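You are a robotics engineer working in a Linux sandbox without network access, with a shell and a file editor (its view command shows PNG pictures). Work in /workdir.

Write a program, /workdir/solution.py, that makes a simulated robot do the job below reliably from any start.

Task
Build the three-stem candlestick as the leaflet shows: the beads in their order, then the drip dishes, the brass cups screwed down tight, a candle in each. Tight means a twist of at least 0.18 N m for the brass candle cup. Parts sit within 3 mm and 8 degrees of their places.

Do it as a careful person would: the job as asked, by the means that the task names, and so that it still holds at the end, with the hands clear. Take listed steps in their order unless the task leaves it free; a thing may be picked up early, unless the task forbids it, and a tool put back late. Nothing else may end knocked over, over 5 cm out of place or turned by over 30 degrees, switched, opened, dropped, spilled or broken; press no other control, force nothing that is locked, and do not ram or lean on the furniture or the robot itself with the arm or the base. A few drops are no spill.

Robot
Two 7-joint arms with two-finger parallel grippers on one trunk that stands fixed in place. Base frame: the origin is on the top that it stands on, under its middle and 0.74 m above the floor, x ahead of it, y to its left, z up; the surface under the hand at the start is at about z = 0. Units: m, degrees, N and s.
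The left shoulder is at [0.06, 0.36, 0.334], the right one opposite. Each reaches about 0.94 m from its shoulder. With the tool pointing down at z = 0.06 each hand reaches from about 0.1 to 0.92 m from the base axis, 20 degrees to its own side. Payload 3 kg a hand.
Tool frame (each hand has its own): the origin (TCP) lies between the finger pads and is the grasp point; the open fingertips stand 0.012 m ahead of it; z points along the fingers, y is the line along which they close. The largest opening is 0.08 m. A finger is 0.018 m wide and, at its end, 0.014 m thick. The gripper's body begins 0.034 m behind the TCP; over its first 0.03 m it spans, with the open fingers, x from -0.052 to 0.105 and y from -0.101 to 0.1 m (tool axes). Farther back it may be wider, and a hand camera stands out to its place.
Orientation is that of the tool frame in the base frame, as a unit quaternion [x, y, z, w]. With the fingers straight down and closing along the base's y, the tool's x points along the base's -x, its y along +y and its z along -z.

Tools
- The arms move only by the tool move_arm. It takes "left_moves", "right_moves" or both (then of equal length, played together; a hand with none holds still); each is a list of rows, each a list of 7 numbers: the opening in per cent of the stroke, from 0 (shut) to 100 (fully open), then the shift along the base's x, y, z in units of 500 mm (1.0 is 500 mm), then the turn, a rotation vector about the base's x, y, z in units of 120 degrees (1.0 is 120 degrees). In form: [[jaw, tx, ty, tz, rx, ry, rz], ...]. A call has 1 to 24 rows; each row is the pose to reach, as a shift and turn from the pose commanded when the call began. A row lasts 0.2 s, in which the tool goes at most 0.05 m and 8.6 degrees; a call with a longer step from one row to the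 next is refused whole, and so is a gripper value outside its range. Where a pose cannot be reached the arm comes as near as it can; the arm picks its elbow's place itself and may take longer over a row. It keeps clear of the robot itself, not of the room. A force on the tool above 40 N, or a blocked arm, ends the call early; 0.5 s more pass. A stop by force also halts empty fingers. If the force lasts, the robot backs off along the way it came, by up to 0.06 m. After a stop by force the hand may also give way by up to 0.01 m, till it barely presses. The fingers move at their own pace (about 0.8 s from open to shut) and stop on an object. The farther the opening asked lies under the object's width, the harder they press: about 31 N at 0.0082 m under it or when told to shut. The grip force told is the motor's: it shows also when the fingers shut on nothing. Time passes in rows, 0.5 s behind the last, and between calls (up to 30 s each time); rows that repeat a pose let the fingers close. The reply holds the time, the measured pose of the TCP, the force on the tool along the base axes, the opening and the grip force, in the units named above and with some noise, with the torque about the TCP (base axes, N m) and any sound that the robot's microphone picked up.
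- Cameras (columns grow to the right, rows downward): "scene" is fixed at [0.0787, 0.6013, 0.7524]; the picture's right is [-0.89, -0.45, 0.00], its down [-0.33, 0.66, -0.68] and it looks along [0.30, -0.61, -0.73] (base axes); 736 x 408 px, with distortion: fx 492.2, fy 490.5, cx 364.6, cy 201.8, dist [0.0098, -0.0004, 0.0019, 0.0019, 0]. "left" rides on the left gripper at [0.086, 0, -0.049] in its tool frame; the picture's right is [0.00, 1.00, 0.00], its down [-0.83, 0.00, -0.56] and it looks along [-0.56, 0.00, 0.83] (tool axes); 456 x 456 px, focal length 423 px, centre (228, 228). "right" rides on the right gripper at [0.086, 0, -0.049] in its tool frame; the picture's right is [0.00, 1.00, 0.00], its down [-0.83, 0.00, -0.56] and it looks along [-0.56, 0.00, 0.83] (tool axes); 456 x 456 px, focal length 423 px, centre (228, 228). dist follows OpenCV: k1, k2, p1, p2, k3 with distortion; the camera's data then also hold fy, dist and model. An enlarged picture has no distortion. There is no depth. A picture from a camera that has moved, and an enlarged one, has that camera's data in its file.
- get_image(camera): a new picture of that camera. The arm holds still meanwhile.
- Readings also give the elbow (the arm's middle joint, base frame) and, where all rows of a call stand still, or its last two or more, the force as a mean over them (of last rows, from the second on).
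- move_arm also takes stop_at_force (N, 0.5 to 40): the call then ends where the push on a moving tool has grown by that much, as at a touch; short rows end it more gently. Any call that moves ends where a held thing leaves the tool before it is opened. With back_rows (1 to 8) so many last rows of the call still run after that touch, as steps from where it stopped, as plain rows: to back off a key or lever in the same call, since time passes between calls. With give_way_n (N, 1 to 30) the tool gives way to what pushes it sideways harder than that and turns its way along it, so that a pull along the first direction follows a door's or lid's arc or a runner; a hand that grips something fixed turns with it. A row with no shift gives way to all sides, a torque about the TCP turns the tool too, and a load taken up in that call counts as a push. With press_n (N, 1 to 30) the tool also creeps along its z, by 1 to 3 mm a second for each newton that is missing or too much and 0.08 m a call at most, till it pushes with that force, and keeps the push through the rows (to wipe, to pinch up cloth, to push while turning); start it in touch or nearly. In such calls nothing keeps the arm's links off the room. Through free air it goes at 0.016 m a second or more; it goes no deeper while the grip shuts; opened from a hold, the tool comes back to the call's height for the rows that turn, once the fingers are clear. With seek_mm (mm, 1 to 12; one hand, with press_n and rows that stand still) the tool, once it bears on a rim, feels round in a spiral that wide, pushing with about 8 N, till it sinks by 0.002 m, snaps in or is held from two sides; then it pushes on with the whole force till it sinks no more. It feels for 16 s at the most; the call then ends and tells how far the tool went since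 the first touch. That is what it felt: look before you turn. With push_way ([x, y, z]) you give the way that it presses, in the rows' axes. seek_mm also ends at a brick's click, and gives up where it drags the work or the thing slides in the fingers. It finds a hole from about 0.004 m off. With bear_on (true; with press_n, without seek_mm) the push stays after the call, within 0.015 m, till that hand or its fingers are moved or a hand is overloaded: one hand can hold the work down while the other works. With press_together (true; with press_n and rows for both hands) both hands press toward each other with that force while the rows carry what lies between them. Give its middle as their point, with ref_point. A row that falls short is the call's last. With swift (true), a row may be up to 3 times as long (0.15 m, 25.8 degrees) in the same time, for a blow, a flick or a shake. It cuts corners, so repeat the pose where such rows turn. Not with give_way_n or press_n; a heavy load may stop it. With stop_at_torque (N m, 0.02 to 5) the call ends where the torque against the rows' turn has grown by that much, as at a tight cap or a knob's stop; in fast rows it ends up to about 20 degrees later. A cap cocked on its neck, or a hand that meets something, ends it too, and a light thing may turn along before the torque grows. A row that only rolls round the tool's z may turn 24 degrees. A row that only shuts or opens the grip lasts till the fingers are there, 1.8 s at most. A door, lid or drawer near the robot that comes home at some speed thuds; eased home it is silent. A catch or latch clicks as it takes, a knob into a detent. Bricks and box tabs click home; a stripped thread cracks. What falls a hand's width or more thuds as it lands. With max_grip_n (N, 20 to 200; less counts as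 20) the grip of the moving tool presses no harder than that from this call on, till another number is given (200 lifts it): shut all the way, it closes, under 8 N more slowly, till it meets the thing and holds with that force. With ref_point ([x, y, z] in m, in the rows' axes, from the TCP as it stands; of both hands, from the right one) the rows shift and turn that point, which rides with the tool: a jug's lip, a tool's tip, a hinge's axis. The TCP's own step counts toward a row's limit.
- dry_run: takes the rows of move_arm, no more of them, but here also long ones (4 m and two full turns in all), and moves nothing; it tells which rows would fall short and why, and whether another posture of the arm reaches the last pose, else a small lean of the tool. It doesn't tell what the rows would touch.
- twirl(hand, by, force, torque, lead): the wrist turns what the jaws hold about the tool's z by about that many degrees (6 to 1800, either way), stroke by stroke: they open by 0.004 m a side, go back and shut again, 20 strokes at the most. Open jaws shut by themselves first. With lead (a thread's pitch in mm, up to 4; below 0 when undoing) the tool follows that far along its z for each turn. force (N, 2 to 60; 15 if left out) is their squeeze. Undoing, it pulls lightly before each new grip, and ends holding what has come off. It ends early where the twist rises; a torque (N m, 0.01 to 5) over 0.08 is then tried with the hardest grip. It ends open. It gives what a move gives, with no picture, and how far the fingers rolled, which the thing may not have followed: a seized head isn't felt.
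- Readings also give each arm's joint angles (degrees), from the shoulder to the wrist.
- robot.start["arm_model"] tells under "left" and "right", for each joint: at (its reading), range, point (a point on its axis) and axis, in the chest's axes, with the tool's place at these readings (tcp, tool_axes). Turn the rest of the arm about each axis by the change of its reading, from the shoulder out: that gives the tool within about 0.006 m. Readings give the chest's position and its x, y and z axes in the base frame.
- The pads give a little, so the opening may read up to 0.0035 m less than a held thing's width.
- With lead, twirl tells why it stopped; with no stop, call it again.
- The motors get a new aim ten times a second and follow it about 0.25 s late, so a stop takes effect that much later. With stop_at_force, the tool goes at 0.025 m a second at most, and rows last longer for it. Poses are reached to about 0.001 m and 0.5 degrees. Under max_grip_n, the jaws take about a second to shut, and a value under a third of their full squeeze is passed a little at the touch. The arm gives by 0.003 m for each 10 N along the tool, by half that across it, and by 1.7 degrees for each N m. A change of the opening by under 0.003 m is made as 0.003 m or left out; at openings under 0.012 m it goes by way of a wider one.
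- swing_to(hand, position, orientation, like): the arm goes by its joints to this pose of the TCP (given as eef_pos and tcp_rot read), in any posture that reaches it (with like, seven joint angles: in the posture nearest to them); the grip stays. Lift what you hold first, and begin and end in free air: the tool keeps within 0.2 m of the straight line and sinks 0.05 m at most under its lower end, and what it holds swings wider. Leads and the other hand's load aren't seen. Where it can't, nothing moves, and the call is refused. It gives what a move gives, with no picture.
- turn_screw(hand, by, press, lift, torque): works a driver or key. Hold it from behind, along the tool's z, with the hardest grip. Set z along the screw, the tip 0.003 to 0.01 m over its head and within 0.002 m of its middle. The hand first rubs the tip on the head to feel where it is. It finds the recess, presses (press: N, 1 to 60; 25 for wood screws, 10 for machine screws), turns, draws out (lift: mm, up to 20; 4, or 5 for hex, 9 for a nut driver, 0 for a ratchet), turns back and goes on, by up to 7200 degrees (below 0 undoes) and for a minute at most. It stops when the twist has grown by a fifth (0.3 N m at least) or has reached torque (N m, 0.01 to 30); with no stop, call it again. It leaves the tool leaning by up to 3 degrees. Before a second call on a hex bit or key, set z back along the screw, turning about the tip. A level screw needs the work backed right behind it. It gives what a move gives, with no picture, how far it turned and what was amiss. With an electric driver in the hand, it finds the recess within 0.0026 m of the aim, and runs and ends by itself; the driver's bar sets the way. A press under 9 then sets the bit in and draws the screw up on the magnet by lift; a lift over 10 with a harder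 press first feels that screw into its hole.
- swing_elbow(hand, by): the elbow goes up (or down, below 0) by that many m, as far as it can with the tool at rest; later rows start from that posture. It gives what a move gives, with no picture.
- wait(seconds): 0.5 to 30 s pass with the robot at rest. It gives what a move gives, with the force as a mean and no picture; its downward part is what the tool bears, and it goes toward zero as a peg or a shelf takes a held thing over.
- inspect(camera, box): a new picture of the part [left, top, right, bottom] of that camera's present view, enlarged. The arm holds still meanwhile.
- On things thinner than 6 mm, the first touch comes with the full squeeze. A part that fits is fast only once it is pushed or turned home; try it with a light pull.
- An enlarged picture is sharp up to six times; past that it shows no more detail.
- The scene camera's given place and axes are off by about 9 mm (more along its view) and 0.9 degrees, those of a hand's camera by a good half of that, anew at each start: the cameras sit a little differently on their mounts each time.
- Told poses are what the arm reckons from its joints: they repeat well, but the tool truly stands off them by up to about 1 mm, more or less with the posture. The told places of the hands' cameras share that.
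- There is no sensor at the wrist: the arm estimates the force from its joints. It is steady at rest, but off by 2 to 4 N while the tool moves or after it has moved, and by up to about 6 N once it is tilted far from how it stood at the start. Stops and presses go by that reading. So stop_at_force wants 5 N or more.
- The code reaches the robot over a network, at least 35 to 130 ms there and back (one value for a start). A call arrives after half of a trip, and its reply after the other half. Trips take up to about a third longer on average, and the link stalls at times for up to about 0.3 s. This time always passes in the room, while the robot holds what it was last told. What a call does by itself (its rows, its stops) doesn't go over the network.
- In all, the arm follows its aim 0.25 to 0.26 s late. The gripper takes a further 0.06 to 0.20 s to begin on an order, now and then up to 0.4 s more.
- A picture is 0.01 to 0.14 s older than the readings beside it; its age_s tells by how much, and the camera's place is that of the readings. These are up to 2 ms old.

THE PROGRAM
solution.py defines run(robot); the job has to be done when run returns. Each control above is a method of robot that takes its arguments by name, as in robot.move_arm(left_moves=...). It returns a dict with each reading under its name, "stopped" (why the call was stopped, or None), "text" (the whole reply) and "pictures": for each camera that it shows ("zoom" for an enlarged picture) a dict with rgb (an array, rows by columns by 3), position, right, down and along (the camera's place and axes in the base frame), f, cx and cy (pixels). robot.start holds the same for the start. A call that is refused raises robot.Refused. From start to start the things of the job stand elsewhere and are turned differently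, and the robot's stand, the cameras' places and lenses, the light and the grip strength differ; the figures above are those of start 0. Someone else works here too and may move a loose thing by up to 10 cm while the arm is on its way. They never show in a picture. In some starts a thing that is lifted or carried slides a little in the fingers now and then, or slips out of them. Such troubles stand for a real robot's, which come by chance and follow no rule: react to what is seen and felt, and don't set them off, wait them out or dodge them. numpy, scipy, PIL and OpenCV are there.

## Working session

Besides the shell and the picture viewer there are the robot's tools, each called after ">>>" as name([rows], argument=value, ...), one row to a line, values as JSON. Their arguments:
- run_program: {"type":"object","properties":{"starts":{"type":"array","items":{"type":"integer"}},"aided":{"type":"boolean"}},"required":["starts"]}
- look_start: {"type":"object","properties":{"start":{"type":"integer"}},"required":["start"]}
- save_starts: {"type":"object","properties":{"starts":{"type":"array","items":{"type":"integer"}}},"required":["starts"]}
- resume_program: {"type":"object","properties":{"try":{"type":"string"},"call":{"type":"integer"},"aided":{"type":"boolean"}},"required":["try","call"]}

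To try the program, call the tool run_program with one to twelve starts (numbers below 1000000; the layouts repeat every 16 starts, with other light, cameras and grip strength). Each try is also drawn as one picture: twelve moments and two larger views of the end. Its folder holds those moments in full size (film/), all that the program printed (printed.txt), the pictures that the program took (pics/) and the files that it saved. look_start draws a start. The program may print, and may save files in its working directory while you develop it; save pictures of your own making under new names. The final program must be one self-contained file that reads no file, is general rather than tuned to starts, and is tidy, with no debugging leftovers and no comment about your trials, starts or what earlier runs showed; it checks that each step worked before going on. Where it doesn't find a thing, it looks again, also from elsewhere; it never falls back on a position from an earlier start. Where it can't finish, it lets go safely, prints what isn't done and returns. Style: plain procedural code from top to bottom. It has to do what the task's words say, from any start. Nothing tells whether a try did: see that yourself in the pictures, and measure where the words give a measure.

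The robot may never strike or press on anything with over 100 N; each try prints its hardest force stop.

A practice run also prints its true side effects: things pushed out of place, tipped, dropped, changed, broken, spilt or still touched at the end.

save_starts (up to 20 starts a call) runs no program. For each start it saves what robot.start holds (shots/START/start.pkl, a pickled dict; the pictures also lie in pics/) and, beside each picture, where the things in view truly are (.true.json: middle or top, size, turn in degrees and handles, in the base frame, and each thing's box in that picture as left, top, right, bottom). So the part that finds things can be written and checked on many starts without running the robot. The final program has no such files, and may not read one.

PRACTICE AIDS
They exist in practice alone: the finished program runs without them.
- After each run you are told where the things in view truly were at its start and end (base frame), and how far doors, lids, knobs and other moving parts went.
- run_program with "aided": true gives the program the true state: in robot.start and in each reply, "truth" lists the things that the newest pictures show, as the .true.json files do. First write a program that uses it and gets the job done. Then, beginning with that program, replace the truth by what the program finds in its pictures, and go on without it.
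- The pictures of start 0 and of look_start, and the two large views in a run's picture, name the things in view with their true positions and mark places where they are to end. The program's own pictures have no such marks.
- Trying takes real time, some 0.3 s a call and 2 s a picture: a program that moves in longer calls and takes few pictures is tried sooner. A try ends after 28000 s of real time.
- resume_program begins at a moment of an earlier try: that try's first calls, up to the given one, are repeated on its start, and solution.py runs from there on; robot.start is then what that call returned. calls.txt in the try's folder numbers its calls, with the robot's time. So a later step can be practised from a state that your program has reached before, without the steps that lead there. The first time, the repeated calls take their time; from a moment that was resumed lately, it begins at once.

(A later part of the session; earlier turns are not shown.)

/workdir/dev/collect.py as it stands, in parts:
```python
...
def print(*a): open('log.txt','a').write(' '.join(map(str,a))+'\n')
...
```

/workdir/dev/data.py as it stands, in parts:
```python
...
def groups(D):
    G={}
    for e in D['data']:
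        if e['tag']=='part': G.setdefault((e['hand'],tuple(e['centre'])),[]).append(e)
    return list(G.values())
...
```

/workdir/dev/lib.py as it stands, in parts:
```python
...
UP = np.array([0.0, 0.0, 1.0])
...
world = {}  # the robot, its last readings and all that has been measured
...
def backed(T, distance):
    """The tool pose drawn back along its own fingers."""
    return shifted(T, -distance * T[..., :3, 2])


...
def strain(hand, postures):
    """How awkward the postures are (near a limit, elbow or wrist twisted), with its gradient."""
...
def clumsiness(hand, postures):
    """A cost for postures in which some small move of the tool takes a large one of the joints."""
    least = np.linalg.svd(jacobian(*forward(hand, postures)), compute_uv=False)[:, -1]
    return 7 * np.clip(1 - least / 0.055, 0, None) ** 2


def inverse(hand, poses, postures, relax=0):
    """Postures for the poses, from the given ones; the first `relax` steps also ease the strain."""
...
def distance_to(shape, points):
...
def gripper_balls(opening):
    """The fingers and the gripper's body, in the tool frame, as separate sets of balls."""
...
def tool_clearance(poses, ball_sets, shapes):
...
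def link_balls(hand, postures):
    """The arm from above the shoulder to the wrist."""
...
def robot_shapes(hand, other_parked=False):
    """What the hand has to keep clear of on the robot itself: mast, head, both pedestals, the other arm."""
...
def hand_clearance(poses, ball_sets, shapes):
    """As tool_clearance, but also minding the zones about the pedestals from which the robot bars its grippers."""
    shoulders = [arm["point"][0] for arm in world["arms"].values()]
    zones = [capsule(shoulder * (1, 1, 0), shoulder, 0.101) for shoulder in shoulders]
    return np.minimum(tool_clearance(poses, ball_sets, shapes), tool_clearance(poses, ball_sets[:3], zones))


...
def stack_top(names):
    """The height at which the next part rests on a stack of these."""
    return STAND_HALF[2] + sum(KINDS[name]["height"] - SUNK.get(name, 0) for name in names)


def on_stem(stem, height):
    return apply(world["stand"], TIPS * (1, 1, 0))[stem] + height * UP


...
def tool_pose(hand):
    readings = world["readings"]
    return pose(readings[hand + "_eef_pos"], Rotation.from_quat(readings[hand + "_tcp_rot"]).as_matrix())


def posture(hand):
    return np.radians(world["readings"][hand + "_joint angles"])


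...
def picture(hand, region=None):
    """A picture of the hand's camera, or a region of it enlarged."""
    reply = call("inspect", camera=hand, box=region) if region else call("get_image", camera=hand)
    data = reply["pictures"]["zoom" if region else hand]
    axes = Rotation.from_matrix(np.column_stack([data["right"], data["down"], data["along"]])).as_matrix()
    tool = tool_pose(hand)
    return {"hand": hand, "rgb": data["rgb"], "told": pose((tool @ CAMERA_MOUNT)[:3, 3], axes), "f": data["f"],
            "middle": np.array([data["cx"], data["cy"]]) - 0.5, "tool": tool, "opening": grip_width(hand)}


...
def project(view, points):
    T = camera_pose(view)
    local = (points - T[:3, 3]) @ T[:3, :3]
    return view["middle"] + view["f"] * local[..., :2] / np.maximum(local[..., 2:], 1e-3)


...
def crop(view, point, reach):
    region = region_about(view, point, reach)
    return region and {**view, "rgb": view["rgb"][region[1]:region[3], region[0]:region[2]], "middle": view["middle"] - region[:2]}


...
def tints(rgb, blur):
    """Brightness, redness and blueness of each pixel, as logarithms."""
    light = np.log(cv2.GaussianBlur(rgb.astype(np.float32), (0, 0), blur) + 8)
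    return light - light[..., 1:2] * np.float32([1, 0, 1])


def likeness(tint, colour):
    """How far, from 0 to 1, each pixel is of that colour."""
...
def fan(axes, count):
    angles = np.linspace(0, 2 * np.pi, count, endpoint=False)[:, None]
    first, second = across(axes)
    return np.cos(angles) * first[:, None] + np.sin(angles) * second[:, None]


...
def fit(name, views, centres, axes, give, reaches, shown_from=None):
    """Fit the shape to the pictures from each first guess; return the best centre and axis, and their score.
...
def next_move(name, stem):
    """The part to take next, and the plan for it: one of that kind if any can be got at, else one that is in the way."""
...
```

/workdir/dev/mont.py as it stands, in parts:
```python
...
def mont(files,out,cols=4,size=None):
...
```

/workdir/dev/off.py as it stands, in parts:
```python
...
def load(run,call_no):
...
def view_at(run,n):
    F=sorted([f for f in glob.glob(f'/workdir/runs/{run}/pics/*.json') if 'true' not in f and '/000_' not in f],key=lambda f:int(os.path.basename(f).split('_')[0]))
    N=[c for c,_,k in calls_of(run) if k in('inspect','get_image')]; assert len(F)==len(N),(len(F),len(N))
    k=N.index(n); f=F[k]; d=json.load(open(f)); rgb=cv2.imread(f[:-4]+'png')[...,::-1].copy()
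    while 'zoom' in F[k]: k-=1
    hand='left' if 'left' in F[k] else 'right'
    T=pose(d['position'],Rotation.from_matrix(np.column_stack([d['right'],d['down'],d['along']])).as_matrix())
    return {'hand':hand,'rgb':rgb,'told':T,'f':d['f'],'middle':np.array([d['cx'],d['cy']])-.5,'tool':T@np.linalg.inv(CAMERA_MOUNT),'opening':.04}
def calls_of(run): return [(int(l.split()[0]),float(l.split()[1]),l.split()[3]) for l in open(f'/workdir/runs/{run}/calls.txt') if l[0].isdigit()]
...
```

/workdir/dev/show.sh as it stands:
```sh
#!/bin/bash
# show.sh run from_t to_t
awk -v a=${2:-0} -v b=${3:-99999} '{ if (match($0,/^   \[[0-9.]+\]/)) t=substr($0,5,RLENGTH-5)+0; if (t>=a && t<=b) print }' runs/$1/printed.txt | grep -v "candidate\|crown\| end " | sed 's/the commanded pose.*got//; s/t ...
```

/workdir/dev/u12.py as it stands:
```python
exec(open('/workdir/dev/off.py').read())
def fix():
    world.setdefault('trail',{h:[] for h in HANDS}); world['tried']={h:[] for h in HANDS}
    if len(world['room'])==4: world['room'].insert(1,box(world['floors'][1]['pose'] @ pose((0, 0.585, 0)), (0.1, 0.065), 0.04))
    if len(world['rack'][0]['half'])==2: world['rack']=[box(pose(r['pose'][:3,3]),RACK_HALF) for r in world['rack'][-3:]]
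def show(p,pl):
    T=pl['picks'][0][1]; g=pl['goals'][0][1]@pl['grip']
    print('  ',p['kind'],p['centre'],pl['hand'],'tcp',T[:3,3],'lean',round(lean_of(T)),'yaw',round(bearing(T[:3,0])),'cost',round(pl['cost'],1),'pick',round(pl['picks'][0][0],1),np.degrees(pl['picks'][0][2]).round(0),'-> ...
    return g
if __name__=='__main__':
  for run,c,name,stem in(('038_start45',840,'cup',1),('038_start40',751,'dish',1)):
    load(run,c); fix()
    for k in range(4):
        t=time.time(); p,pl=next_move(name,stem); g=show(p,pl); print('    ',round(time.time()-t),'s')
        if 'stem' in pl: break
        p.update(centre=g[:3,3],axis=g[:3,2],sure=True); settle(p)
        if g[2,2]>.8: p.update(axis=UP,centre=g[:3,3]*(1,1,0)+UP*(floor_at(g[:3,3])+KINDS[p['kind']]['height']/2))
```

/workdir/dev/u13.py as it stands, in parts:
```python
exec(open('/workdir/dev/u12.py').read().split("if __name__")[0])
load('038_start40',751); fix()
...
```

```bash
cd /workdir && grep NEWPOS runs/040_start45/printed.txt | grep -i dish | head -5; sed -n 1,400p runs/038_start45/printed.txt | grep "NEWPOS.*dish"; ls runs/038_start45/film; dev/show.sh 038_start45 975 1060 | cut -c1-220; cat dev/mont.py
```

```text
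   [1486.1] NEWPOS 841 drip dish [0.405, 0.023, 0.02] 22.0 0
   [932.0] NEWPOS 627 drip dish [0.393, 0.224, 0.02] 150.0 0
00_0s.png
01_36s.png
02_77s.png
03_158s.png
04_227s.png
05_318s.png
06_454s.png
07_623s.png
08_807s.png
09_1005s.png
10_1226s.png
11_1498s.png
   [979.9] sink 0.0001 None [4.0, -0.8, 0.5]
   [979.9] put on dish [-0.2, -0.2, 13.9] 0.014
   [979.9]      truth [0.334, 0.001, 0.134] 0.0 0
   [989.0] seated dish [-0.9, 0.8, 0.2] 0.4066 0.626
   [989.0]      off truth [-0.3, -0.8, 0.2] true tilt 0
   [989.0] == advance cup 0 call 668
   [989.0] plan cup [0.0869, 0.1132, 0.0134] [-0.0554, 0.9985, -0.0] left 78.0 -0.0206 2.1798 None
   [1025.1] dry run 
   [1026.4] last look cup [-0.8, -0.5, 0.0] 0.6005 0.651
   [1026.4]      off truth [-0.9, -1.3, -0.6] true tilt 90
   [1032.3] grip 0.0273 [-0.3, -0.2, -0.3]
   [1032.3]      truth in hand [0.2, 0.1, -0.7] tilt 90 expected 89.7772
   [1048.2] dry run 
   [1048.2]      truth in hand [0.4, 0.1, -0.8] tilt 90 expected 90.0619
   [1053.8] set down None [0.9, 0.0, 0.3]
   [1054.8] NEWPOS 695 brass candle cup [0.364, -0.279, 0.026] -131.0 90
   [1056.3] == advance cup 0 call 696
   [1059.1]      off truth [-0.3, -0.3, -0.6] true tilt 90
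   [1059.1] study left cup [0.3637, -0.2793, 0.0254] [0.7509, -0.6604, -0.0] 0.7145 False
import sys,cv2,numpy as np,os
def mont(files,out,cols=4,size=None):
    ims=[]
    for f in files:
        im=cv2.imread(f) if isinstance(f,str) else f
        if size: 
            s=size/max(im.shape[:2]); im=cv2.resize(im,None,fx=s,fy=s,interpolation=cv2.INTER_AREA)
        if isinstance(f,str): cv2.putText(im,os.path.basename(f)[:-4],(3,14),0,0.5,(0,255,255),1)
        ims.append(im)
    H=max(i.shape[0] for i in ims); W=max(i.shape[1] for i in ims)
    rows=(len(ims)+cols-1)//cols
    o=np.zeros((rows*H,min(cols,len(ims))*W,3),np.uint8)
    for k,im in enumerate(ims): o[k//cols*H:k//cols*H+im.shape[0],k%cols*W:k%cols*W+im.shape[1]]=im
    cv2.imwrite(out,o)
if __name__=='__main__':
    mont(sys.argv[4:],sys.argv[1],int(sys.argv[2]),int(sys.argv[3]) or None)
```

```bash
cd /workdir && cat > dev/u15.py <<'E'
exec(open('/workdir/dev/u12.py').read().split("if __name__")[0])
import sys; sys.path.insert(0,'/workdir/dev'); from mont import mont
run='038_start45'; load(run,840)
ims=[]
for c,t,k in calls_of(run):
    if k=='get_image' and t>980:
        v=view_at(run,c); p=np.array([.35,0.01,.1]); r=crop(v,p,.1)
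        if r: im=cv2.resize(r['rgb'][...,::-1],(250,250)); cv2.putText(im,f'{c} {t}',(3,14),0,.5,(0,255,255),1); ims.append(im)
mont(ims,'view/m.png',5)
E
python3 dev/u15.py; awk '$2>1455' runs/038_start45/calls.txt; diff <(head -838 runs/038_start45/calls.txt) <(head -838 runs/040_start45/calls.txt) | head
```

```text
824 1463.0 s twirl
825 1464.0 s move_arm
826 1465.4 s move_arm
827 1468.2 s swing_to
828 1469.3 s wait
829 1469.4 s get_image
830 1469.7 s inspect
831 1470.0 s inspect
832 1471.2 s wait
833 1471.3 s get_image
834 1471.5 s inspect
835 1473.8 s swing_to
836 1474.9 s wait
837 1475.0 s get_image
838 1475.2 s inspect
839 1486.6 s move_arm
840 1490.3 s move_arm
841 1491.8 s move_arm
842 1493.7 s move_arm
843 1494.6 s move_arm
844 1494.7 s dry_run
845 1496.4 s wait
846 1498.0 s move_arm
457,838c457,838
< 457 673.0 s move_arm
< 458 675.8 s move_arm
< 459 676.7 s move_arm
< 460 676.8 s dry_run
< 461 678.6 s move_arm
< 462 682.4 s move_arm
< 463 683.5 s move_arm
< 464 684.9 s move_arm
< 465 687.6 s swing_to
```

View /workdir/view/m.png

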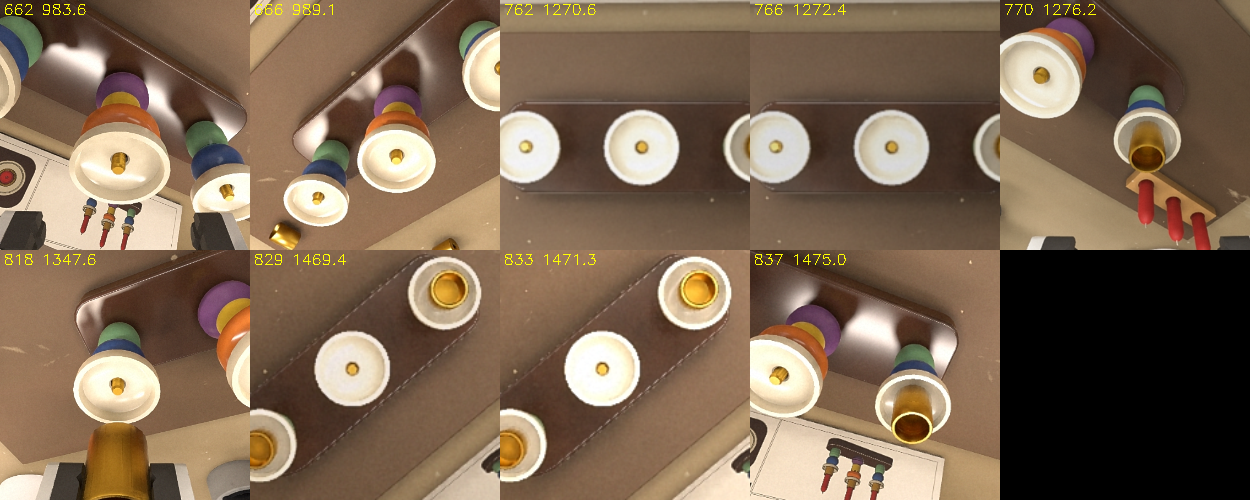

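```bash
cd /workdir && sed -n '450,462p;832,845p' runs/040_start45/calls.txt; echo; sed -n '450,462p' runs/038_start45/calls.txt; head -8 runs/040_start45/moves.txt; awk '$1>=835' runs/038_start45/moves.txt; head -24 runs/040_start45/printed.txt | cut -c1-160; ls runs/040_start45/film runs/040_start45/pics | head -40
```

```text
450 658.6 s get_image
451 658.7 s inspect
452 659.7 s move_arm
453 662.8 s move_arm
454 664.3 s move_arm
455 665.7 s move_arm
456 667.3 s swing_to
457 672.8 s move_arm
458 675.7 s move_arm
459 676.5 s move_arm
460 676.7 s dry_run
461 678.4 s move_arm
462 682.3 s move_arm
832 1472.1 s wait
833 1472.2 s get_image
834 1472.3 s inspect
835 1474.6 s swing_to
836 1475.7 s wait
837 1475.9 s get_image
838 1476.1 s inspect
839 1486.1 s move_arm
840 1489.9 s move_arm
841 1491.3 s move_arm
842 1493.2 s move_arm
843 1494.0 s move_arm
844 1494.2 s dry_run
845 1495.8 s wait

450 658.6 s get_image
451 658.7 s inspect
452 659.7 s move_arm
453 662.8 s move_arm
454 664.3 s move_arm
455 665.7 s move_arm
456 667.3 s swing_to
457 673.0 s move_arm
458 675.8 s move_arm
459 676.7 s move_arm
460 676.8 s dry_run
461 678.6 s move_arm
462 682.4 s move_arm
841 1486.1 move_arm right [0.3037, 0.0779, 0.2561] [51.1, -2.3, 9.8, 133.3, 0.3, 49.2, 40.6] 0.0384 [1.4, -1.1, -0.2] None
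842 1489.9 move_arm right [0.1861, 0.2102, 0.1529] [58.8, 19.2, 12.0, 134.8, -41.1, -2.1, 30.7] 0.0384 [-0.1, 0.2, -2.0] None
843 1491.3 move_arm right [0.0966, 0.2109, 0.0924] [100.5, 28.0, -21.6, 133.8, -45.3, -11.7, 50.8] 0.0384 [-0.3, 0.7, -1.2] None
844 1493.2 move_arm right [0.0354, 0.2095, 0.0529] [118.8, 37.4, -33.7, 130.3, -50.6, -16.2, 67.6] 0.0384 [0.8, -0.5, -0.2] None
845 1494.0 move_arm right [0.0361, 0.2105, 0.0529] [119.1, 37.7, -34.1, 130.3, -49.9, -16.8, 67.8] 0.0384 [1.6, 0.4, -1.1] None
848 1498.7 move_arm right [0.1863, 0.2113, 0.153] [53.0, 20.3, 16.6, 133.0, -52.6, -1.0, 40.2] 0.0384 [-0.9, 1.1, -0.1] None
849 1504.1 move_arm right [0.3847, -0.0254, 0.4082] [35.5, -19.7, 2.6, 130.6, 23.9, 66.3, 78.4] 0.0384 [1.3, 0.3, -0.8] None
850 1505.4 move_arm right [0.3553, -0.0384, 0.462] [35.0, -25.8, -0.9, 130.3, 34.6, 75.5, 85.2] 0.0384 [1.8, 0.8, -1.7] None
837 1473.8 swing_to right [0.303, 0.0777, 0.256] [51.4, -2.4, 9.5, 133.5, 0.7, 48.9, 40.5] 0.0543 [2.4, -0.4, 0.0] None
841 1486.6 move_arm right [0.3032, 0.0777, 0.2561] [51.4, -2.3, 9.5, 133.4, 0.7, 49.1, 40.5] 0.0384 [2.1, 0.3, -0.4] None
842 1490.3 move_arm right [0.1876, 0.2174, 0.1524] [58.7, 20.1, 12.5, 133.6, -39.8, -1.2, 29.1] 0.0384 [0.2, 1.4, -1.3] None
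843 1491.8 move_arm right [0.0969, 0.2171, 0.0929] [99.8, 28.3, -20.5, 133.0, -43.7, -11.1, 49.4] 0.0384 [0.7, 0.8, -1.2] None
844 1493.7 move_arm right [0.0373, 0.2164, 0.053] [117.1, 37.5, -32.1, 129.4, -49.0, -15.6, 66.1] 0.0384 [1.1, 0.1, -1.3] None
845 1494.6 move_arm right [0.0378, 0.2177, 0.0519] [117.2, 37.8, -32.3, 129.2, -48.7, -15.8, 66.0] 0.0384 [0.7, 0.3, -0.4] None
848 1498.0 move_arm right [0.0816, 0.2302, 0.0746] [112.1, 34.2, -30.3, 129.1, -45.8, -10.7, 68.5] 0.0384 [-0.5, 0.6, -1.7] None
restored 840 ('advance', 'cup', 1)
   [1476.1] == advance cup 1 call 840
   [1476.1] plan cup [0.0428, 0.2476, 0.0134] [-0.1758, -0.9844, -0.0] right 62.0 0.0022 4.3999 None
   [1486.1] NEWPOS 841 green barrel bead [0.333, 0.09, 0.059] 151.0 0
   [1486.1] NEWPOS 841 purple spindle bead [0.333, 0.0, 0.058] 151.0 0
   [1486.1] NEWPOS 841 drip dish [0.405, 0.023, 0.02] 22.0 0
   [1486.1] NEWPOS 841 green barrel bead [0.334, -0.09, 0.059] 94.0 0
   [1486.1] NEWPOS 841 red candle [0.23, -0.175, 0.053] -90.0 0
   [1486.1] NEWPOS 841 red candle [0.23, -0.225, 0.053] -90.0 0
   [1486.1] NEWPOS 841 red candle [0.23, -0.275, 0.053] -90.0 0
   [1486.1] NEWPOS 841 brass candle cup [0.044, 0.248, 0.014] 168.0 90
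   [1494.0] dry run right hand would fall short: row 2, 3, 4, 5 (row 2: the arm would meet the robot's body; short by 0.009 m and 0.0 degrees; another posture o
cup for stem 2: the right arm found no way
   [1494.0] == recover cup 1 call 846
   [1506.5] crown 0 cup [-0.8, 0.1, 0.0] 0.7042
   [1506.5] crown 2 cup [-0.2, 0.3, 0.0] 0.7623
   [1524.4] == advance cup 1 call 869
   [1524.4] plan cup [0.0428, 0.2476, 0.0134] [-0.1758, -0.9844, -0.0] right 62.0 0.0022 8.43 None
   [1559.8] dry run right hand would fall short: row 1, 2, 3, 4 (row 1: the arm would meet the robot's body; short by 0.009 m and 0.0 degrees; another posture o
cup for stem 2: the right arm found no way
   [1559.8] == recover cup 1 call 876
   [1572.0] crown 0 cup [0.2, -0.3, 0.0] 0.705
   [1572.0] crown 2 cup [0.1, -0.1, 0.0] 0.7547
   [1636.7] == advance cup 1 call 926
runs/040_start45/film:
00_0s.png
01_48s.png
02_94s.png
03_177s.png
04_285s.png
05_454s.png
06_623s.png
07_852s.png
08_1060s.png
09_1425s.png
10_1668s.png
11_2053s.png

runs/040_start45/pics:
1012_right.json
1012_right.png
1013_zoom.json
1013_zoom.png
1017_right.json
1017_right.png
1018_zoom.json
1018_zoom.png
1025_right.json
1025_right.png
1026_zoom.json
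1026_zoom.png
1045_left.json
1045_left.png
1046_zoom.json
1046_zoom.png
1049_left.json
1049_left.png
1050_zoom.json
1050_zoom.png
1056_left.json
1056_left.png
1057_zoom.json
1057_zoom.png
1067_left.json
```

```bash
cd /workdir && python3 - <<'E'
import sys,cv2; sys.path.insert(0,'dev'); from mont import mont
F=['runs/040_start45/film/07_852s.png','runs/040_start45/film/08_1060s.png','runs/040_start45/film/09_1425s.png','runs/040_start45/film/10_1668s.png','runs/038_start45/film/09_1005s.png','runs/038_start45/film/11_1498s.png']
ims=[]
for f in F:
    im=cv2.resize(cv2.imread(f)[100:260,180:400],None,fx=2,fy=2); cv2.putText(im,f[5:8]+' '+f.split('/')[-1],(3,14),0,.5,(0,255,255),1); ims.append(im)
mont(ims,'view/m.png',3)
E
paste <(awk '{print $1,$2,$4}' runs/038_start45/calls.txt) <(awk '{print $2}' runs/040_start45/calls.txt) | awk '{d=$4-$2; if ((d-p)>0.15||(d-p)<-0.15) print $0,d; p=d}' | head -20
```

```text
457 673.0 move_arm	672.8 -0.2
517 771.9 move_arm	771.2 -0.7
536 798.9 swing_to	798.2 -0.7
586 876.6 move_arm	876.3 -0.3
625 930.8 move_arm	932.9 2.1
626 932.0 move_arm	933.9 1.9
658 979.9 move_arm	980.8 0.9
684 1036.5 move_arm	1037.5 1
685 1042.2 move_arm	1043.0 0.8
692 1053.8 move_arm	1054.8 1
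722 1108.8 move_arm	1109.5 0.7
728 1124.6 swing_to	1125.1 0.5
745 1146.9 move_arm	1147.3 0.4
756 1226.3 twirl	1226.5 0.2
757 1264.1 twirl	1264.8 0.7
795 1321.2 swing_to	1321.5 0.3
823 1424.2 twirl	1425.0 0.8
839 1486.6 move_arm	1486.1 -0.5
846 1498.0 move_arm	1498.7 0.7
	1504.1 0
```

View /workdir/view/m.png

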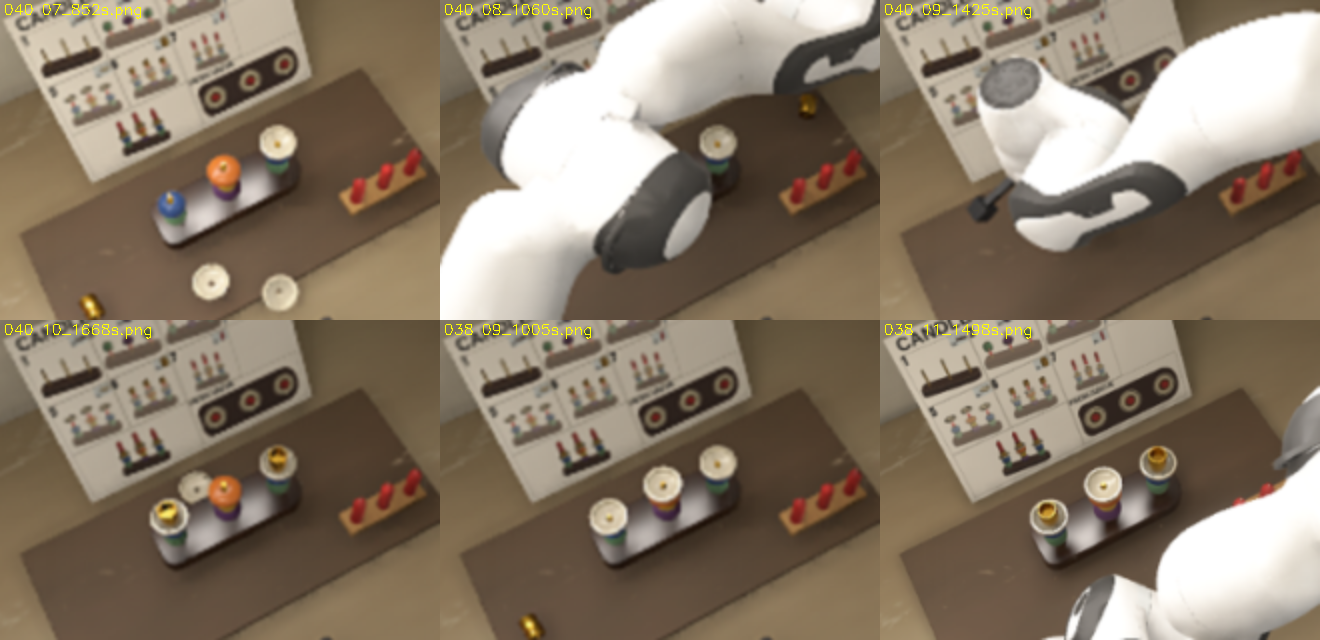

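```bash
cd /workdir && awk '$1>=622 && $1<=628' runs/038_start45/moves.txt | cut -c1-200; awk '$1>=869 && $1<=877 || $1>=926 && $1<=945' runs/040_start45/moves.txt | cut -c1-170
cat > dev/u16.py <<'E'
exec(open('/workdir/dev/u12.py').read().split("if __name__")[0])
for run,c in(('040_start45',845),('040_start45',874),('040_start45',932),('040_start45',936)):
    load(run,c); q=posture('right'); T=tool_pose('right'); print(c,np.degrees(q).round(),T[:3,3])
    S=robot_shapes('right')
    for d in (0,.02,.04):
        P=backed(T,-d)[None]; q2,ok=inverse('right',P,[q]); B=link_balls('right',q2)[0]
        G=np.array([distance_to(s,B[:,:3])-B[:,3] for s in S]); i,j=np.unravel_index(G.argmin(),G.shape)
        H=[[tool_clearance(P,[b],[s])[0] for b in gripper_balls(.038)] for s in S]; k,l=np.unravel_index(np.argmin(H),np.shape(H))
        print('   ',d,np.degrees(q2[0]).round(),'link',round(G.min(),3),'shape',i,'ball',j,B[j],'hand',round(np.min(H),3),k,l,'zone',hand_clearance(P,gripper_balls(.038),[]))
E
python3 dev/u16.py
```

```text
622 926.7 swing_to left [0.4058, 0.2287, 0.0628] [8.0, 18.4, 5.4, 140.2, 21.1, 53.5, -163.9] 0.0531 [-0.3, -2.6, -0.6] None
623 927.5 move_arm left [0.4056, 0.2287, 0.0626] [8.0, 18.5, 5.4, 140.2, 21.1, 53.5, -163.9] 0.0531 [-0.3, -2.6, -0.7] None
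625 929.3 move_arm left [0.396, 0.225, 0.0475] [8.3, 20.1, 6.1, 141.3, 22.1, 50.8, -164.4] 0.0531 [2.8, -0.2, -1.8] None
626 930.8 move_arm left [0.3936, 0.2247, 0.0447] [8.3, 20.4, 6.2, 141.6, 22.3, 50.2, -164.5] 0.0531 [-0.2, -1.5, -2.9] stopped in row 4 (left hand): the force on the tool changed by as much as was ask
627 932.0 move_arm left [0.3936, 0.2247, 0.0447] [8.3, 20.4, 6.2, 141.6, 22.3, 50.2, -164.5] 0.0651 [-0.3, -1.5, -2.5] None
628 933.5 move_arm left [0.4154, 0.2324, 0.0781] [7.2, 16.9, 5.3, 139.1, 20.0, 56.1, -163.2] 0.0651 [0.9, -3.2, -0.2] None
870 1546.8 move_arm right [0.4338, 0.2317, 0.4413] [42.3, 26.9, 8.8, 70.1, 30.4, 84.3, 86.9] 0.0384 [0.7, -0.2, -1.1] None
871 1551.0 swing_to right [0.2341, 0.0793, 0.2361] [66.0, -4.9, 2.4, 139.8, 0.1, 45.2, 94.8] 0.0384 [0.6, 1.6, -0.8] None
872 1555.5 move_arm right [0.1865, 0.2104, 0.1526] [58.7, 19.2, 12.1, 134.6, -41.4, -1.3, 30.9] 0.0384 [-0.1, 0.3, -0.7] None
873 1556.9 move_arm right [0.0966, 0.2102, 0.0931] [100.5, 27.9, -21.8, 133.8, -46.5, -12.0, 51.7] 0.0384 [1.6, 0.5, -0.4] None
874 1559.0 move_arm right [0.0348, 0.2108, 0.0526] [119.4, 38.1, -34.8, 129.5, -53.1, -16.9, 70.9] 0.0384 [0.1, 0.2, -0.2] None
875 1559.8 move_arm right [0.0365, 0.21, 0.0521] [121.4, 39.0, -36.8, 129.9, -51.9, -18.3, 70.7] 0.0384 [-0.1, 0.6, -0.6] None
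927 1667.7 move_arm right [0.333, -0.4518, 0.4411] [-3.6, -34.4, 1.6, 135.4, -21.9, 104.3, -43.3] 0.0384 [3.0, 0.3, -0.1] None
928 1675.0 move_arm right [0.3121, 0.1628, 0.179] [26.5, 16.8, 34.6, 131.3, -61.0, 17.9, 38.2] 0.0384 [0.0, 1.8, -0.4] None
929 1676.4 move_arm right [0.1861, 0.2108, 0.1535] [34.2, 24.2, 35.3, 130.0, -70.2, 6.6, 52.4] 0.0384 [0.8, 0.5, -1.2] None
930 1677.9 move_arm right [0.0965, 0.2098, 0.0926] [49.2, 30.9, 29.4, 125.5, -98.5, 10.6, 87.5] 0.0384 [1.2, 1.0, -0.1] None
931 1679.1 move_arm right [0.0359, 0.2105, 0.0529] [54.4, 37.4, 31.8, 122.9, -107.3, 17.4, 99.8] 0.0384 [0.0, 1.8, -0.7] None
932 1680.0 move_arm right [0.0362, 0.2103, 0.0519] [54.5, 37.5, 31.6, 122.9, -106.9, 17.4, 98.7] 0.0384 [0.7, 1.1, -0.6] None
937 1682.6 move_arm right [0.0363, 0.213, 0.0487] [54.8, 38.2, 31.5, 122.2, -106.8, 17.9, 98.9] 0.0384 [0.9, 1.1, -0.6] None
938 1685.7 move_arm right [0.0398, 0.2295, 0.0176] [55.7, 44.8, 30.6, 116.8, -110.4, 18.8, 100.1] 0.0384 [0.9, 0.7, -1.4] None
939 1687.1 move_arm right [0.0397, 0.2294, 0.0174] [55.7, 44.8, 30.6, 116.8, -110.6, 18.9, 100.2] 0.0273 [0.8, 0.6, -1.1] None
940 1688.6 move_arm right [0.0365, 0.2105, 0.0526] [53.8, 37.6, 32.2, 122.9, -107.1, 17.6, 99.3] 0.0273 [0.5, 0.6, -1.5] None
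941 1691.9 move_arm right [0.1875, 0.2112, 0.1523] [33.1, 24.9, 36.4, 129.8, -70.0, 7.1, 51.7] 0.0273 [0.0, 0.5, -0.9] None
942 1696.6 move_arm right [0.3403, 0.26, 0.0653] [19.0, 74.8, 61.7, 78.1, -37.9, 70.5, -102.2] 0.0273 [3.1, -0.4, -1.4] None
944 1699.2 move_arm right [0.3404, 0.2597, 0.0643] [44.9, 54.0, 20.2, 79.5, 8.7, 63.7, -125.8] 0.0273 [2.7, 0.5, -1.0] None
845 [119.  38. -34. 130. -50. -17.  68.] [0.036 0.21  0.053]Traceback (most recent call last):
  File "/workdir/dev/u16.py", line 4, in <module>
    S=robot_shapes('right')
  File "<string>", line 335, in robot_shapes
  File "<string>", line 439, in posture
KeyError: 'left_joint angles'
```

```bash
cd /workdir && cat > dev/u16.py <<'E'
exec(open('/workdir/dev/u12.py').read().split("if __name__")[0])
load('038_start45',840); fix(); R0=dict(world['readings'])
p,pl=next_move('cup',1)
for c,T,q in pl['picks']: print(c,T[:3,3],np.degrees(q).round())
for run,c in(('040_start45',845),('040_start45',875),('040_start45',932)):
    load(run,c); world['readings']={**R0,**world['readings']}; q=posture('right'); T=tool_pose('right'); print(c,np.degrees(q).round(),T[:3,3],'strain',strain('right',q[None])[0],'clumsy',clumsiness('right',q[None]))
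    S=robot_shapes('right')
    for d in (0,.02,.04):
        P=backed(T,-d)[None]; q2,ok=inverse('right',P,[q]); B=link_balls('right',q2)[0]
        G=np.array([distance_to(s,B[:,:3])-B[:,3] for s in S]); i,j=np.unravel_index(G.argmin(),G.shape)
        H=[[tool_clearance(P,[b],[s])[0] for b in gripper_balls(.038)] for s in S]; k,l=np.unravel_index(np.argmin(H),np.shape(H))
        print('   ',d,np.degrees(q2[0]).round(),'link',round(G.min(),3),'shape',i,'ball',j,B[j],'hand',round(np.min(H),3),k,l,'zone',hand_clearance(P,gripper_balls(.038),[]))
print(np.degrees(world['arms']['right']['range']))
E
python3 dev/u16.py
```

```text
4.287749369245769 [0.039 0.229 0.017] [  65.   35.   21.  122. -106.   12.  103.]
845 [119.  38. -34. 130. -50. -17.  68.] [0.036 0.21  0.053] strain [0.312] clumsy [0.097]
    0 [119.  38. -34. 130. -50. -17.  68.] link -0.046 shape 0 ball 7 [ 0.004 -0.03   0.343  0.06 ] hand 0.009 0 3 zone [0.021]
    0.02 [118.  41. -33. 127. -49. -18.  68.] link -0.055 shape 0 ball 7 [ 0.003 -0.019  0.325  0.06 ] hand 0.017 0 3 zone [0.012]
    0.04 [117.  45. -32. 124. -48. -19.  68.] link -0.062 shape 0 ball 7 [ 0.003 -0.009  0.307  0.06 ] hand 0.015 5 0 zone [0.003]
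875 [121.  39. -37. 130. -52. -18.  71.] [0.036 0.21  0.052] strain [0.354] clumsy [0.109]
    0 [121.  39. -37. 130. -52. -18.  71.] link -0.046 shape 0 ball 7 [ 0.004 -0.031  0.34   0.06 ] hand 0.007 0 3 zone [0.022]
    0.02 [120.  43. -36. 127. -51. -19.  71.] link -0.055 shape 0 ball 4 [-0.019 -0.01   0.485  0.07 ] hand 0.015 0 3 zone [0.013]
    0.04 [119.  46. -35. 124. -50. -20.  71.] link -0.062 shape 0 ball 7 [ 0.004 -0.009  0.304  0.06 ] hand 0.015 5 0 zone [0.003]
932 [  54.   38.   32.  123. -107.   17.   99.] [0.036 0.21  0.052] strain [0.409] clumsy [0.]
    0 [  55.   37.   32.  123. -107.   17.   99.] link 0.027 shape 0 ball 11 [0.107 0.05  0.209 0.06 ] hand 0.009 0 3 zone [0.021]
    0.02 [  55.   41.   31.  120. -109.   18.   99.] link 0.025 shape 1 ball 11 [0.11  0.06  0.192 0.06 ] hand 0.017 0 3 zone [0.012]
    0.04 [  56.   45.   30.  117. -110.   19.   99.] link 0.016 shape 1 ball 11 [0.112 0.07  0.175 0.06 ] hand 0.016 5 0 zone [0.003]
[[-164.  164.]
 [ -99.   99.]
 [-164.  164.]
 [   6.  174.]
 [-164.  164.]
 [ -33.  179.]
 [-209.  119.]]
```

```bash
cd /workdir && cat src/g_fit.py; ls runs | tail -30
```

```text
# ------------------------------------------------------------ fitting shapes

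RIM = 48  # points on an outline


def tints(rgb, blur):
    """Brightness, redness and blueness of each pixel, as logarithms."""
    light = np.log(cv2.GaussianBlur(rgb.astype(np.float32), (0, 0), blur) + 8)
    return light - light[..., 1:2] * np.float32([1, 0, 1])


def likeness(tint, colour):
    """How far, from 0 to 1, each pixel is of that colour."""
    def distance(names):
        return np.min([np.hypot(tint[..., 0] - u, tint[..., 2] - v) for name in names for u, v in COLOURS[name]], 0)
    if colour == "white":
        bright = tint[..., 1] - np.percentile(tint[::4, ::4, 1], 97)
        return np.clip(1.15 + bright / 0.7, 0, 1) * np.clip(2.5 - np.hypot(tint[..., 0], tint[..., 2]) / 0.2, 0, 1)
    return np.clip(0.5 + (distance(set(COLOURS) - {colour}) - distance([colour])) / 0.2, 0, 1)


def across(axes):
    """Two directions square to each axis and to each other."""
    first = unit(np.cross(axes, (0.36, 0.8, 0.48)))
    return first, np.cross(axes, first)


def fan(axes, count):
    angles = np.linspace(0, 2 * np.pi, count, endpoint=False)[:, None]
    first, second = across(axes)
    return np.cos(angles) * first[:, None] + np.sin(angles) * second[:, None]


def outline_points(shape, centres, axes, eye):
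    """Evenly spaced points on the outline that each posed shape has from the eye, and the outward normals."""
    sight, axes = (centres - eye)[:, None], axes[:, None]
    sideways = fan(unit(sight[:, 0]), 36)
    normals = sideways
    for _ in range(2):
        along = np.sum(normals * axes, -1, keepdims=True)
        extent = np.sqrt(1 - np.minimum(along ** 2, 1)) * shape["outline"][:, 0] + along * shape["outline"][:, 1]
        corner, outward = shape["outline"][extent.argmax(-1)], unit(normals - along * axes)
        normals = unit(sideways - sight * extent.max(-1, keepdims=True) / np.sum(sight ** 2, -1, keepdims=True))
    corners = corner[..., :1] * outward + corner[..., 1:] * axes
    sides = np.roll(corners, -1, 1) - corners
    normals = np.cross(sides, sight + corners)
    lengths = np.linalg.norm(normals, axis=-1) + 1e-12
    ends = np.cumsum(lengths, 1)
    marks = ends[:, -1:] * (np.arange(RIM) + 0.5) / RIM
    side = (np.arange(len(ends))[:, None], (ends[:, None] < marks[..., None]).sum(-1))
    share = 1 - (ends[side] - marks) / lengths[side]
    return centres[:, None] + corners[side] + share[..., None] * sides[side], unit(normals[side])


def edge_points(shape, centres, axes, eye):
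    """Points, normals and weights of all edges in sight: first the outline, then the circles."""
    points, normals = ([v] for v in outline_points(shape, centres, axes, eye))
    weights = [np.ones(points[0].shape[:2])]
    spokes = fan(axes, 20)
    for radius, height, end, least in shape["circles"]:
        ring = centres[:, None] + height * axes[:, None] + radius * spokes
        points.append(ring)
        normals.append(unit(np.cross(np.cross(axes[:, None], spokes), ring - eye)))
        facing = end * np.sum(unit(eye - ring) * axes[:, None], -1)
        weights.append(np.clip((facing - least) / 0.15, 0, 1))
    return np.hstack(points), np.hstack(normals), np.hstack(weights)


def find_edges(view, layers, points, normals, reach):
    """How far along each normal, within reach, the picture has its edge, and how plain that edge is (0 to 1)."""
    pixels = project(view, points)
    steps = np.linspace(-1.2, 1.2, 13, dtype=np.float32)
    stride = (project(view, points + reach * normals) - pixels).astype(np.float32)
    probes = (pixels.astype(np.float32)[..., None, :] + steps[:, None] * stride[..., None, :]).reshape(len(points), -1, 2)
    seen = cv2.remap(layers, probes, None, cv2.INTER_LINEAR, borderMode=cv2.BORDER_REPLICATE).reshape(*points.shape[:2], 13, 4)
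    change = seen[..., :-2, :] - seen[..., 2:, :]
    contrast = np.sqrt(np.sum(change[..., :3] ** 2, -1))
    strength = contrast / (contrast + 0.07)
    strength[:, :RIM] *= 0.35 + 0.65 * np.clip(2 * change[:, :RIM, :, 3], -0.3, 1)
    liked = strength * (1 - 0.3 * steps[1:-1] ** 2)
    best = liked.argmax(-1)[..., None]
    near = contrast ** 2 * (np.abs(np.arange(11) - best) <= 1) + 1e-9
    offsets = reach * (near * steps[1:-1]).sum(-1) / near.sum(-1)
    return offsets, np.take_along_axis(strength, best, -1)[..., 0], in_sight(view, points)


def fit(name, views, centres, axes, give, reaches, shown_from=None):
    """Fit the shape to the pictures from each first guess; return the best centre and axis, and their score.

    `give` is how freely (x, y, z in m, axis in radians) a fit may leave its guess; `reaches` are in mm.
    Edges lower on the part than `shown_from` count as hidden.
    """
    shape = KINDS[name]
    shown_from = shape["shown from"] if shown_from is None else shown_from
    centres, axes = (np.array(v, float) for v in np.broadcast_arrays(np.atleast_2d(centres), np.atleast_2d(axes)))
    give = np.array([*give[:3], give[3], give[3], give[3]])
    stiffness, moved = (1.5 * MM / give) ** 2, np.zeros((len(centres), 6))
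    for reach in np.array(reaches) * MM:
        stacks = []
        for view in views:
            scale = view["f"] / np.linalg.norm(centres[0] - view["told"][:3, 3])
            tint = tints(view["rgb"], max(0.6, 0.13 * reach * scale))
            stacks.append(np.dstack([tint, likeness(tint, shape["colour"])]).astype(np.float32))
        for _ in range(3):
            normal_matrix, pull, support, counted = np.diag(stiffness), -stiffness * moved, 0, 0
            for view, layers in zip(views, stacks):
                points, normals, weights = edge_points(shape, centres, axes, camera_pose(view)[:3, 3])
                offsets, strength, seen = find_edges(view, layers, points, normals, reach)
                seen &= np.sum((points - centres[:, None]) * axes[:, None], -1) > shown_from
                agreement = strength / (1 + (offsets / max(0.4 * reach, 0.7 * MM)) ** 2) - 0.3
                support, counted = support + (weights * seen * agreement).sum(1), counted + seen[:, :RIM].sum(1)
                weights = weights * seen * strength ** 2 / (1 + (offsets / (0.5 * reach)) ** 2)
                slopes = np.concatenate([normals, np.cross(points - centres[:, None], normals)], -1)
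                normal_matrix = normal_matrix + np.swapaxes(slopes * weights[..., None], 1, 2) @ slopes
                pull = pull + np.sum(slopes * (weights * offsets)[..., None], 1)
            step = np.linalg.solve(normal_matrix + np.diag([0.1] * 3 + [3e-5] * 3), pull[..., None])[..., 0]
            centres, axes, moved = centres + step[:, :3], unit(axes + np.cross(step[:, 3:], axes)), moved + step
        scores = support / np.maximum(counted, 24) - 0.02 * np.sum((moved / give) ** 2, 1)
        keep = np.argsort(-scores)[:max(len(scores) // 3, 16)]
        centres, axes, moved, scores = centres[keep], axes[keep], moved[keep], scores[keep]
    return centres[0], axes[0], scores[0]
021_start1
022_start1
023_start1
024_start1
025_start0
025_start1
026_start0
027_start0
028_start0
029_start1
030_start1
031_start1
032_start1
033_start0
033_start2
033_start3
033_start5
034_start3
035_start3
036_start0
036_start1
037_start0
037_start13
037_start3
038_start40
038_start42
038_start43
038_start45
039_start40
040_start45
```

```bash
cd /workdir && cat > dev/u17.py <<'E'
exec(open('/workdir/dev/off.py').read())
def pic_at(run,t):
    C=[(c,tt) for c,tt,k in calls_of(run) if k=='get_image' and tt<=t+.35]; c=C[-1][0]
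    f=[f for f in glob.glob(f'/workdir/runs/{run}/pics/*.json') if 'true' not in f]
    return c
for run in ('038_start42','038_start43','038_start45','037_start3','037_start0'):
    L=open(f'/workdir/runs/{run}/printed.txt').read().split('\n'); cur=None
    for i,l in enumerate(L):
        m=re.search(r'== advance (\w+) (\d) call (\d+)',l)
        if m: cur=m.groups()
        m=re.search(r'\[([\d.]+)\] crown (\d) tip',l)
        if m and cur and cur[0] in('cup','dish') and 'truth in hand' in L[i+1]:
            try: load(run,int(cur[2])); v=view_at(run,pic_at(run,float(m.group(1))))
            except AssertionError as e: print(run,'skip',e); break
            stem=int(m.group(2)); st=[s for s in world['stacks'][stem] if s!='dish']; c=on_stem(stem,stack_top(st)+.008)
            r=crop(v,c,.045); ce,ax,sc=fit('dish',[r],c,UP,(.004,.004,.002,.02),(4,2,1.2))
            ring=project(r,c+.016*fan(UP[None],24)[0]).astype(np.float32)[None]
            w=cv2.remap(likeness(tints(r['rgb'],1),'white').astype(np.float32),ring,None,cv2.INTER_LINEAR).mean()
            print(run,cur,round(sc,2),(ce-c)*1000,round(w,2))
E
python3 dev/u17.py
```

```text
038_start42 ('dish', '0', '488') -0.16 [ 1.992  0.359 -0.364] 0.02
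038_start42 ('dish', '2', '523') -0.23 [0.175 0.112 0.044] 0.07
038_start42 ('dish', '1', '556') -0.2 [-0.885 -0.037 -0.213] 0.24
038_start42 ('cup', '0', '661') 0.73 [0.546 1.712 0.784] 0.86
038_start42 ('cup', '2', '730') 0.87 [-0.648 -1.019  0.446] 0.98
038_start42 ('cup', '1', '891') 0.86 [0.507 0.224 0.5  ] 0.98
038_start43 ('dish', '0', '471') -0.13 [-0.327  0.262  0.067] 0.01
038_start43 ('dish', '2', '524') -0.18 [-0.892 -1.113  0.083] 0.08
038_start43 ('dish', '1', '589') -0.17 [-0.057 -0.891 -0.177] 0.0
038_start43 ('cup', '0', '677') 0.96 [1.194 0.789 0.219] 0.99
038_start43 ('cup', '2', '749') 0.76 [-3.283  0.929  0.12 ] 0.99
038_start43 ('cup', '1', '847') 0.81 [-0.698  0.702 -0.008] 0.96
038_start45 ('dish', '0', '536') -0.11 [-1.561 -0.02  -0.197] 0.01
038_start45 ('dish', '2', '570') -0.1 [-0.532  1.127  0.251] 0.1
038_start45 ('dish', '1', '628') 0.02 [-1.515 -0.039 -0.789] 0.16
038_start45 ('cup', '0', '726') 0.9 [-0.919 -2.199  0.479] 0.93
038_start45 ('cup', '2', '793') 0.95 [0.214 1.68  0.669] 0.98
037_start3 ('dish', '0', '527') -0.2 [-0.421 -2.037 -0.295] 0.08
037_start3 ('dish', '2', '557') -0.22 [-1.451 -2.382 -0.392] 0.19
037_start3 ('dish', '1', '610') -0.17 [-0.879 -1.951 -0.084] 0.13
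037_start3 ('cup', '0', '699') 0.93 [ 2.31  -1.878  0.669] 0.98
037_start3 ('cup', '2', '769') 0.83 [ 0.452 -0.88   0.215] 0.97
037_start3 ('cup', '2', '769') 0.96 [-2.764 -0.247  0.261] 0.98
037_start3 ('cup', '2', '769') 0.9 [-4.065  1.258  0.422] 1.0
037_start3 ('cup', '2', '919') 0.82 [0.156 1.055 0.317] 0.99
037_start3 ('cup', '1', '1010') 0.85 [0.413 0.044 0.261] 0.98
037_start0 ('dish', '0', '436') -0.18 [-1.92  -0.817 -0.149] 0.01
037_start0 ('dish', '2', '469') -0.08 [-1.031 -1.227  0.037] 0.08
037_start0 ('dish', '1', '499') -0.17 [-0.237  0.152 -0.155] 0.04
037_start0 ('cup', '0', '582') 0.99 [-1.709 -2.004  0.171] 0.96
037_start0 ('cup', '2', '651') 0.98 [1.096 1.087 0.318] 0.96
037_start0 ('cup', '1', '748') 0.99 [-1.333 -2.129  0.407] 0.96
```

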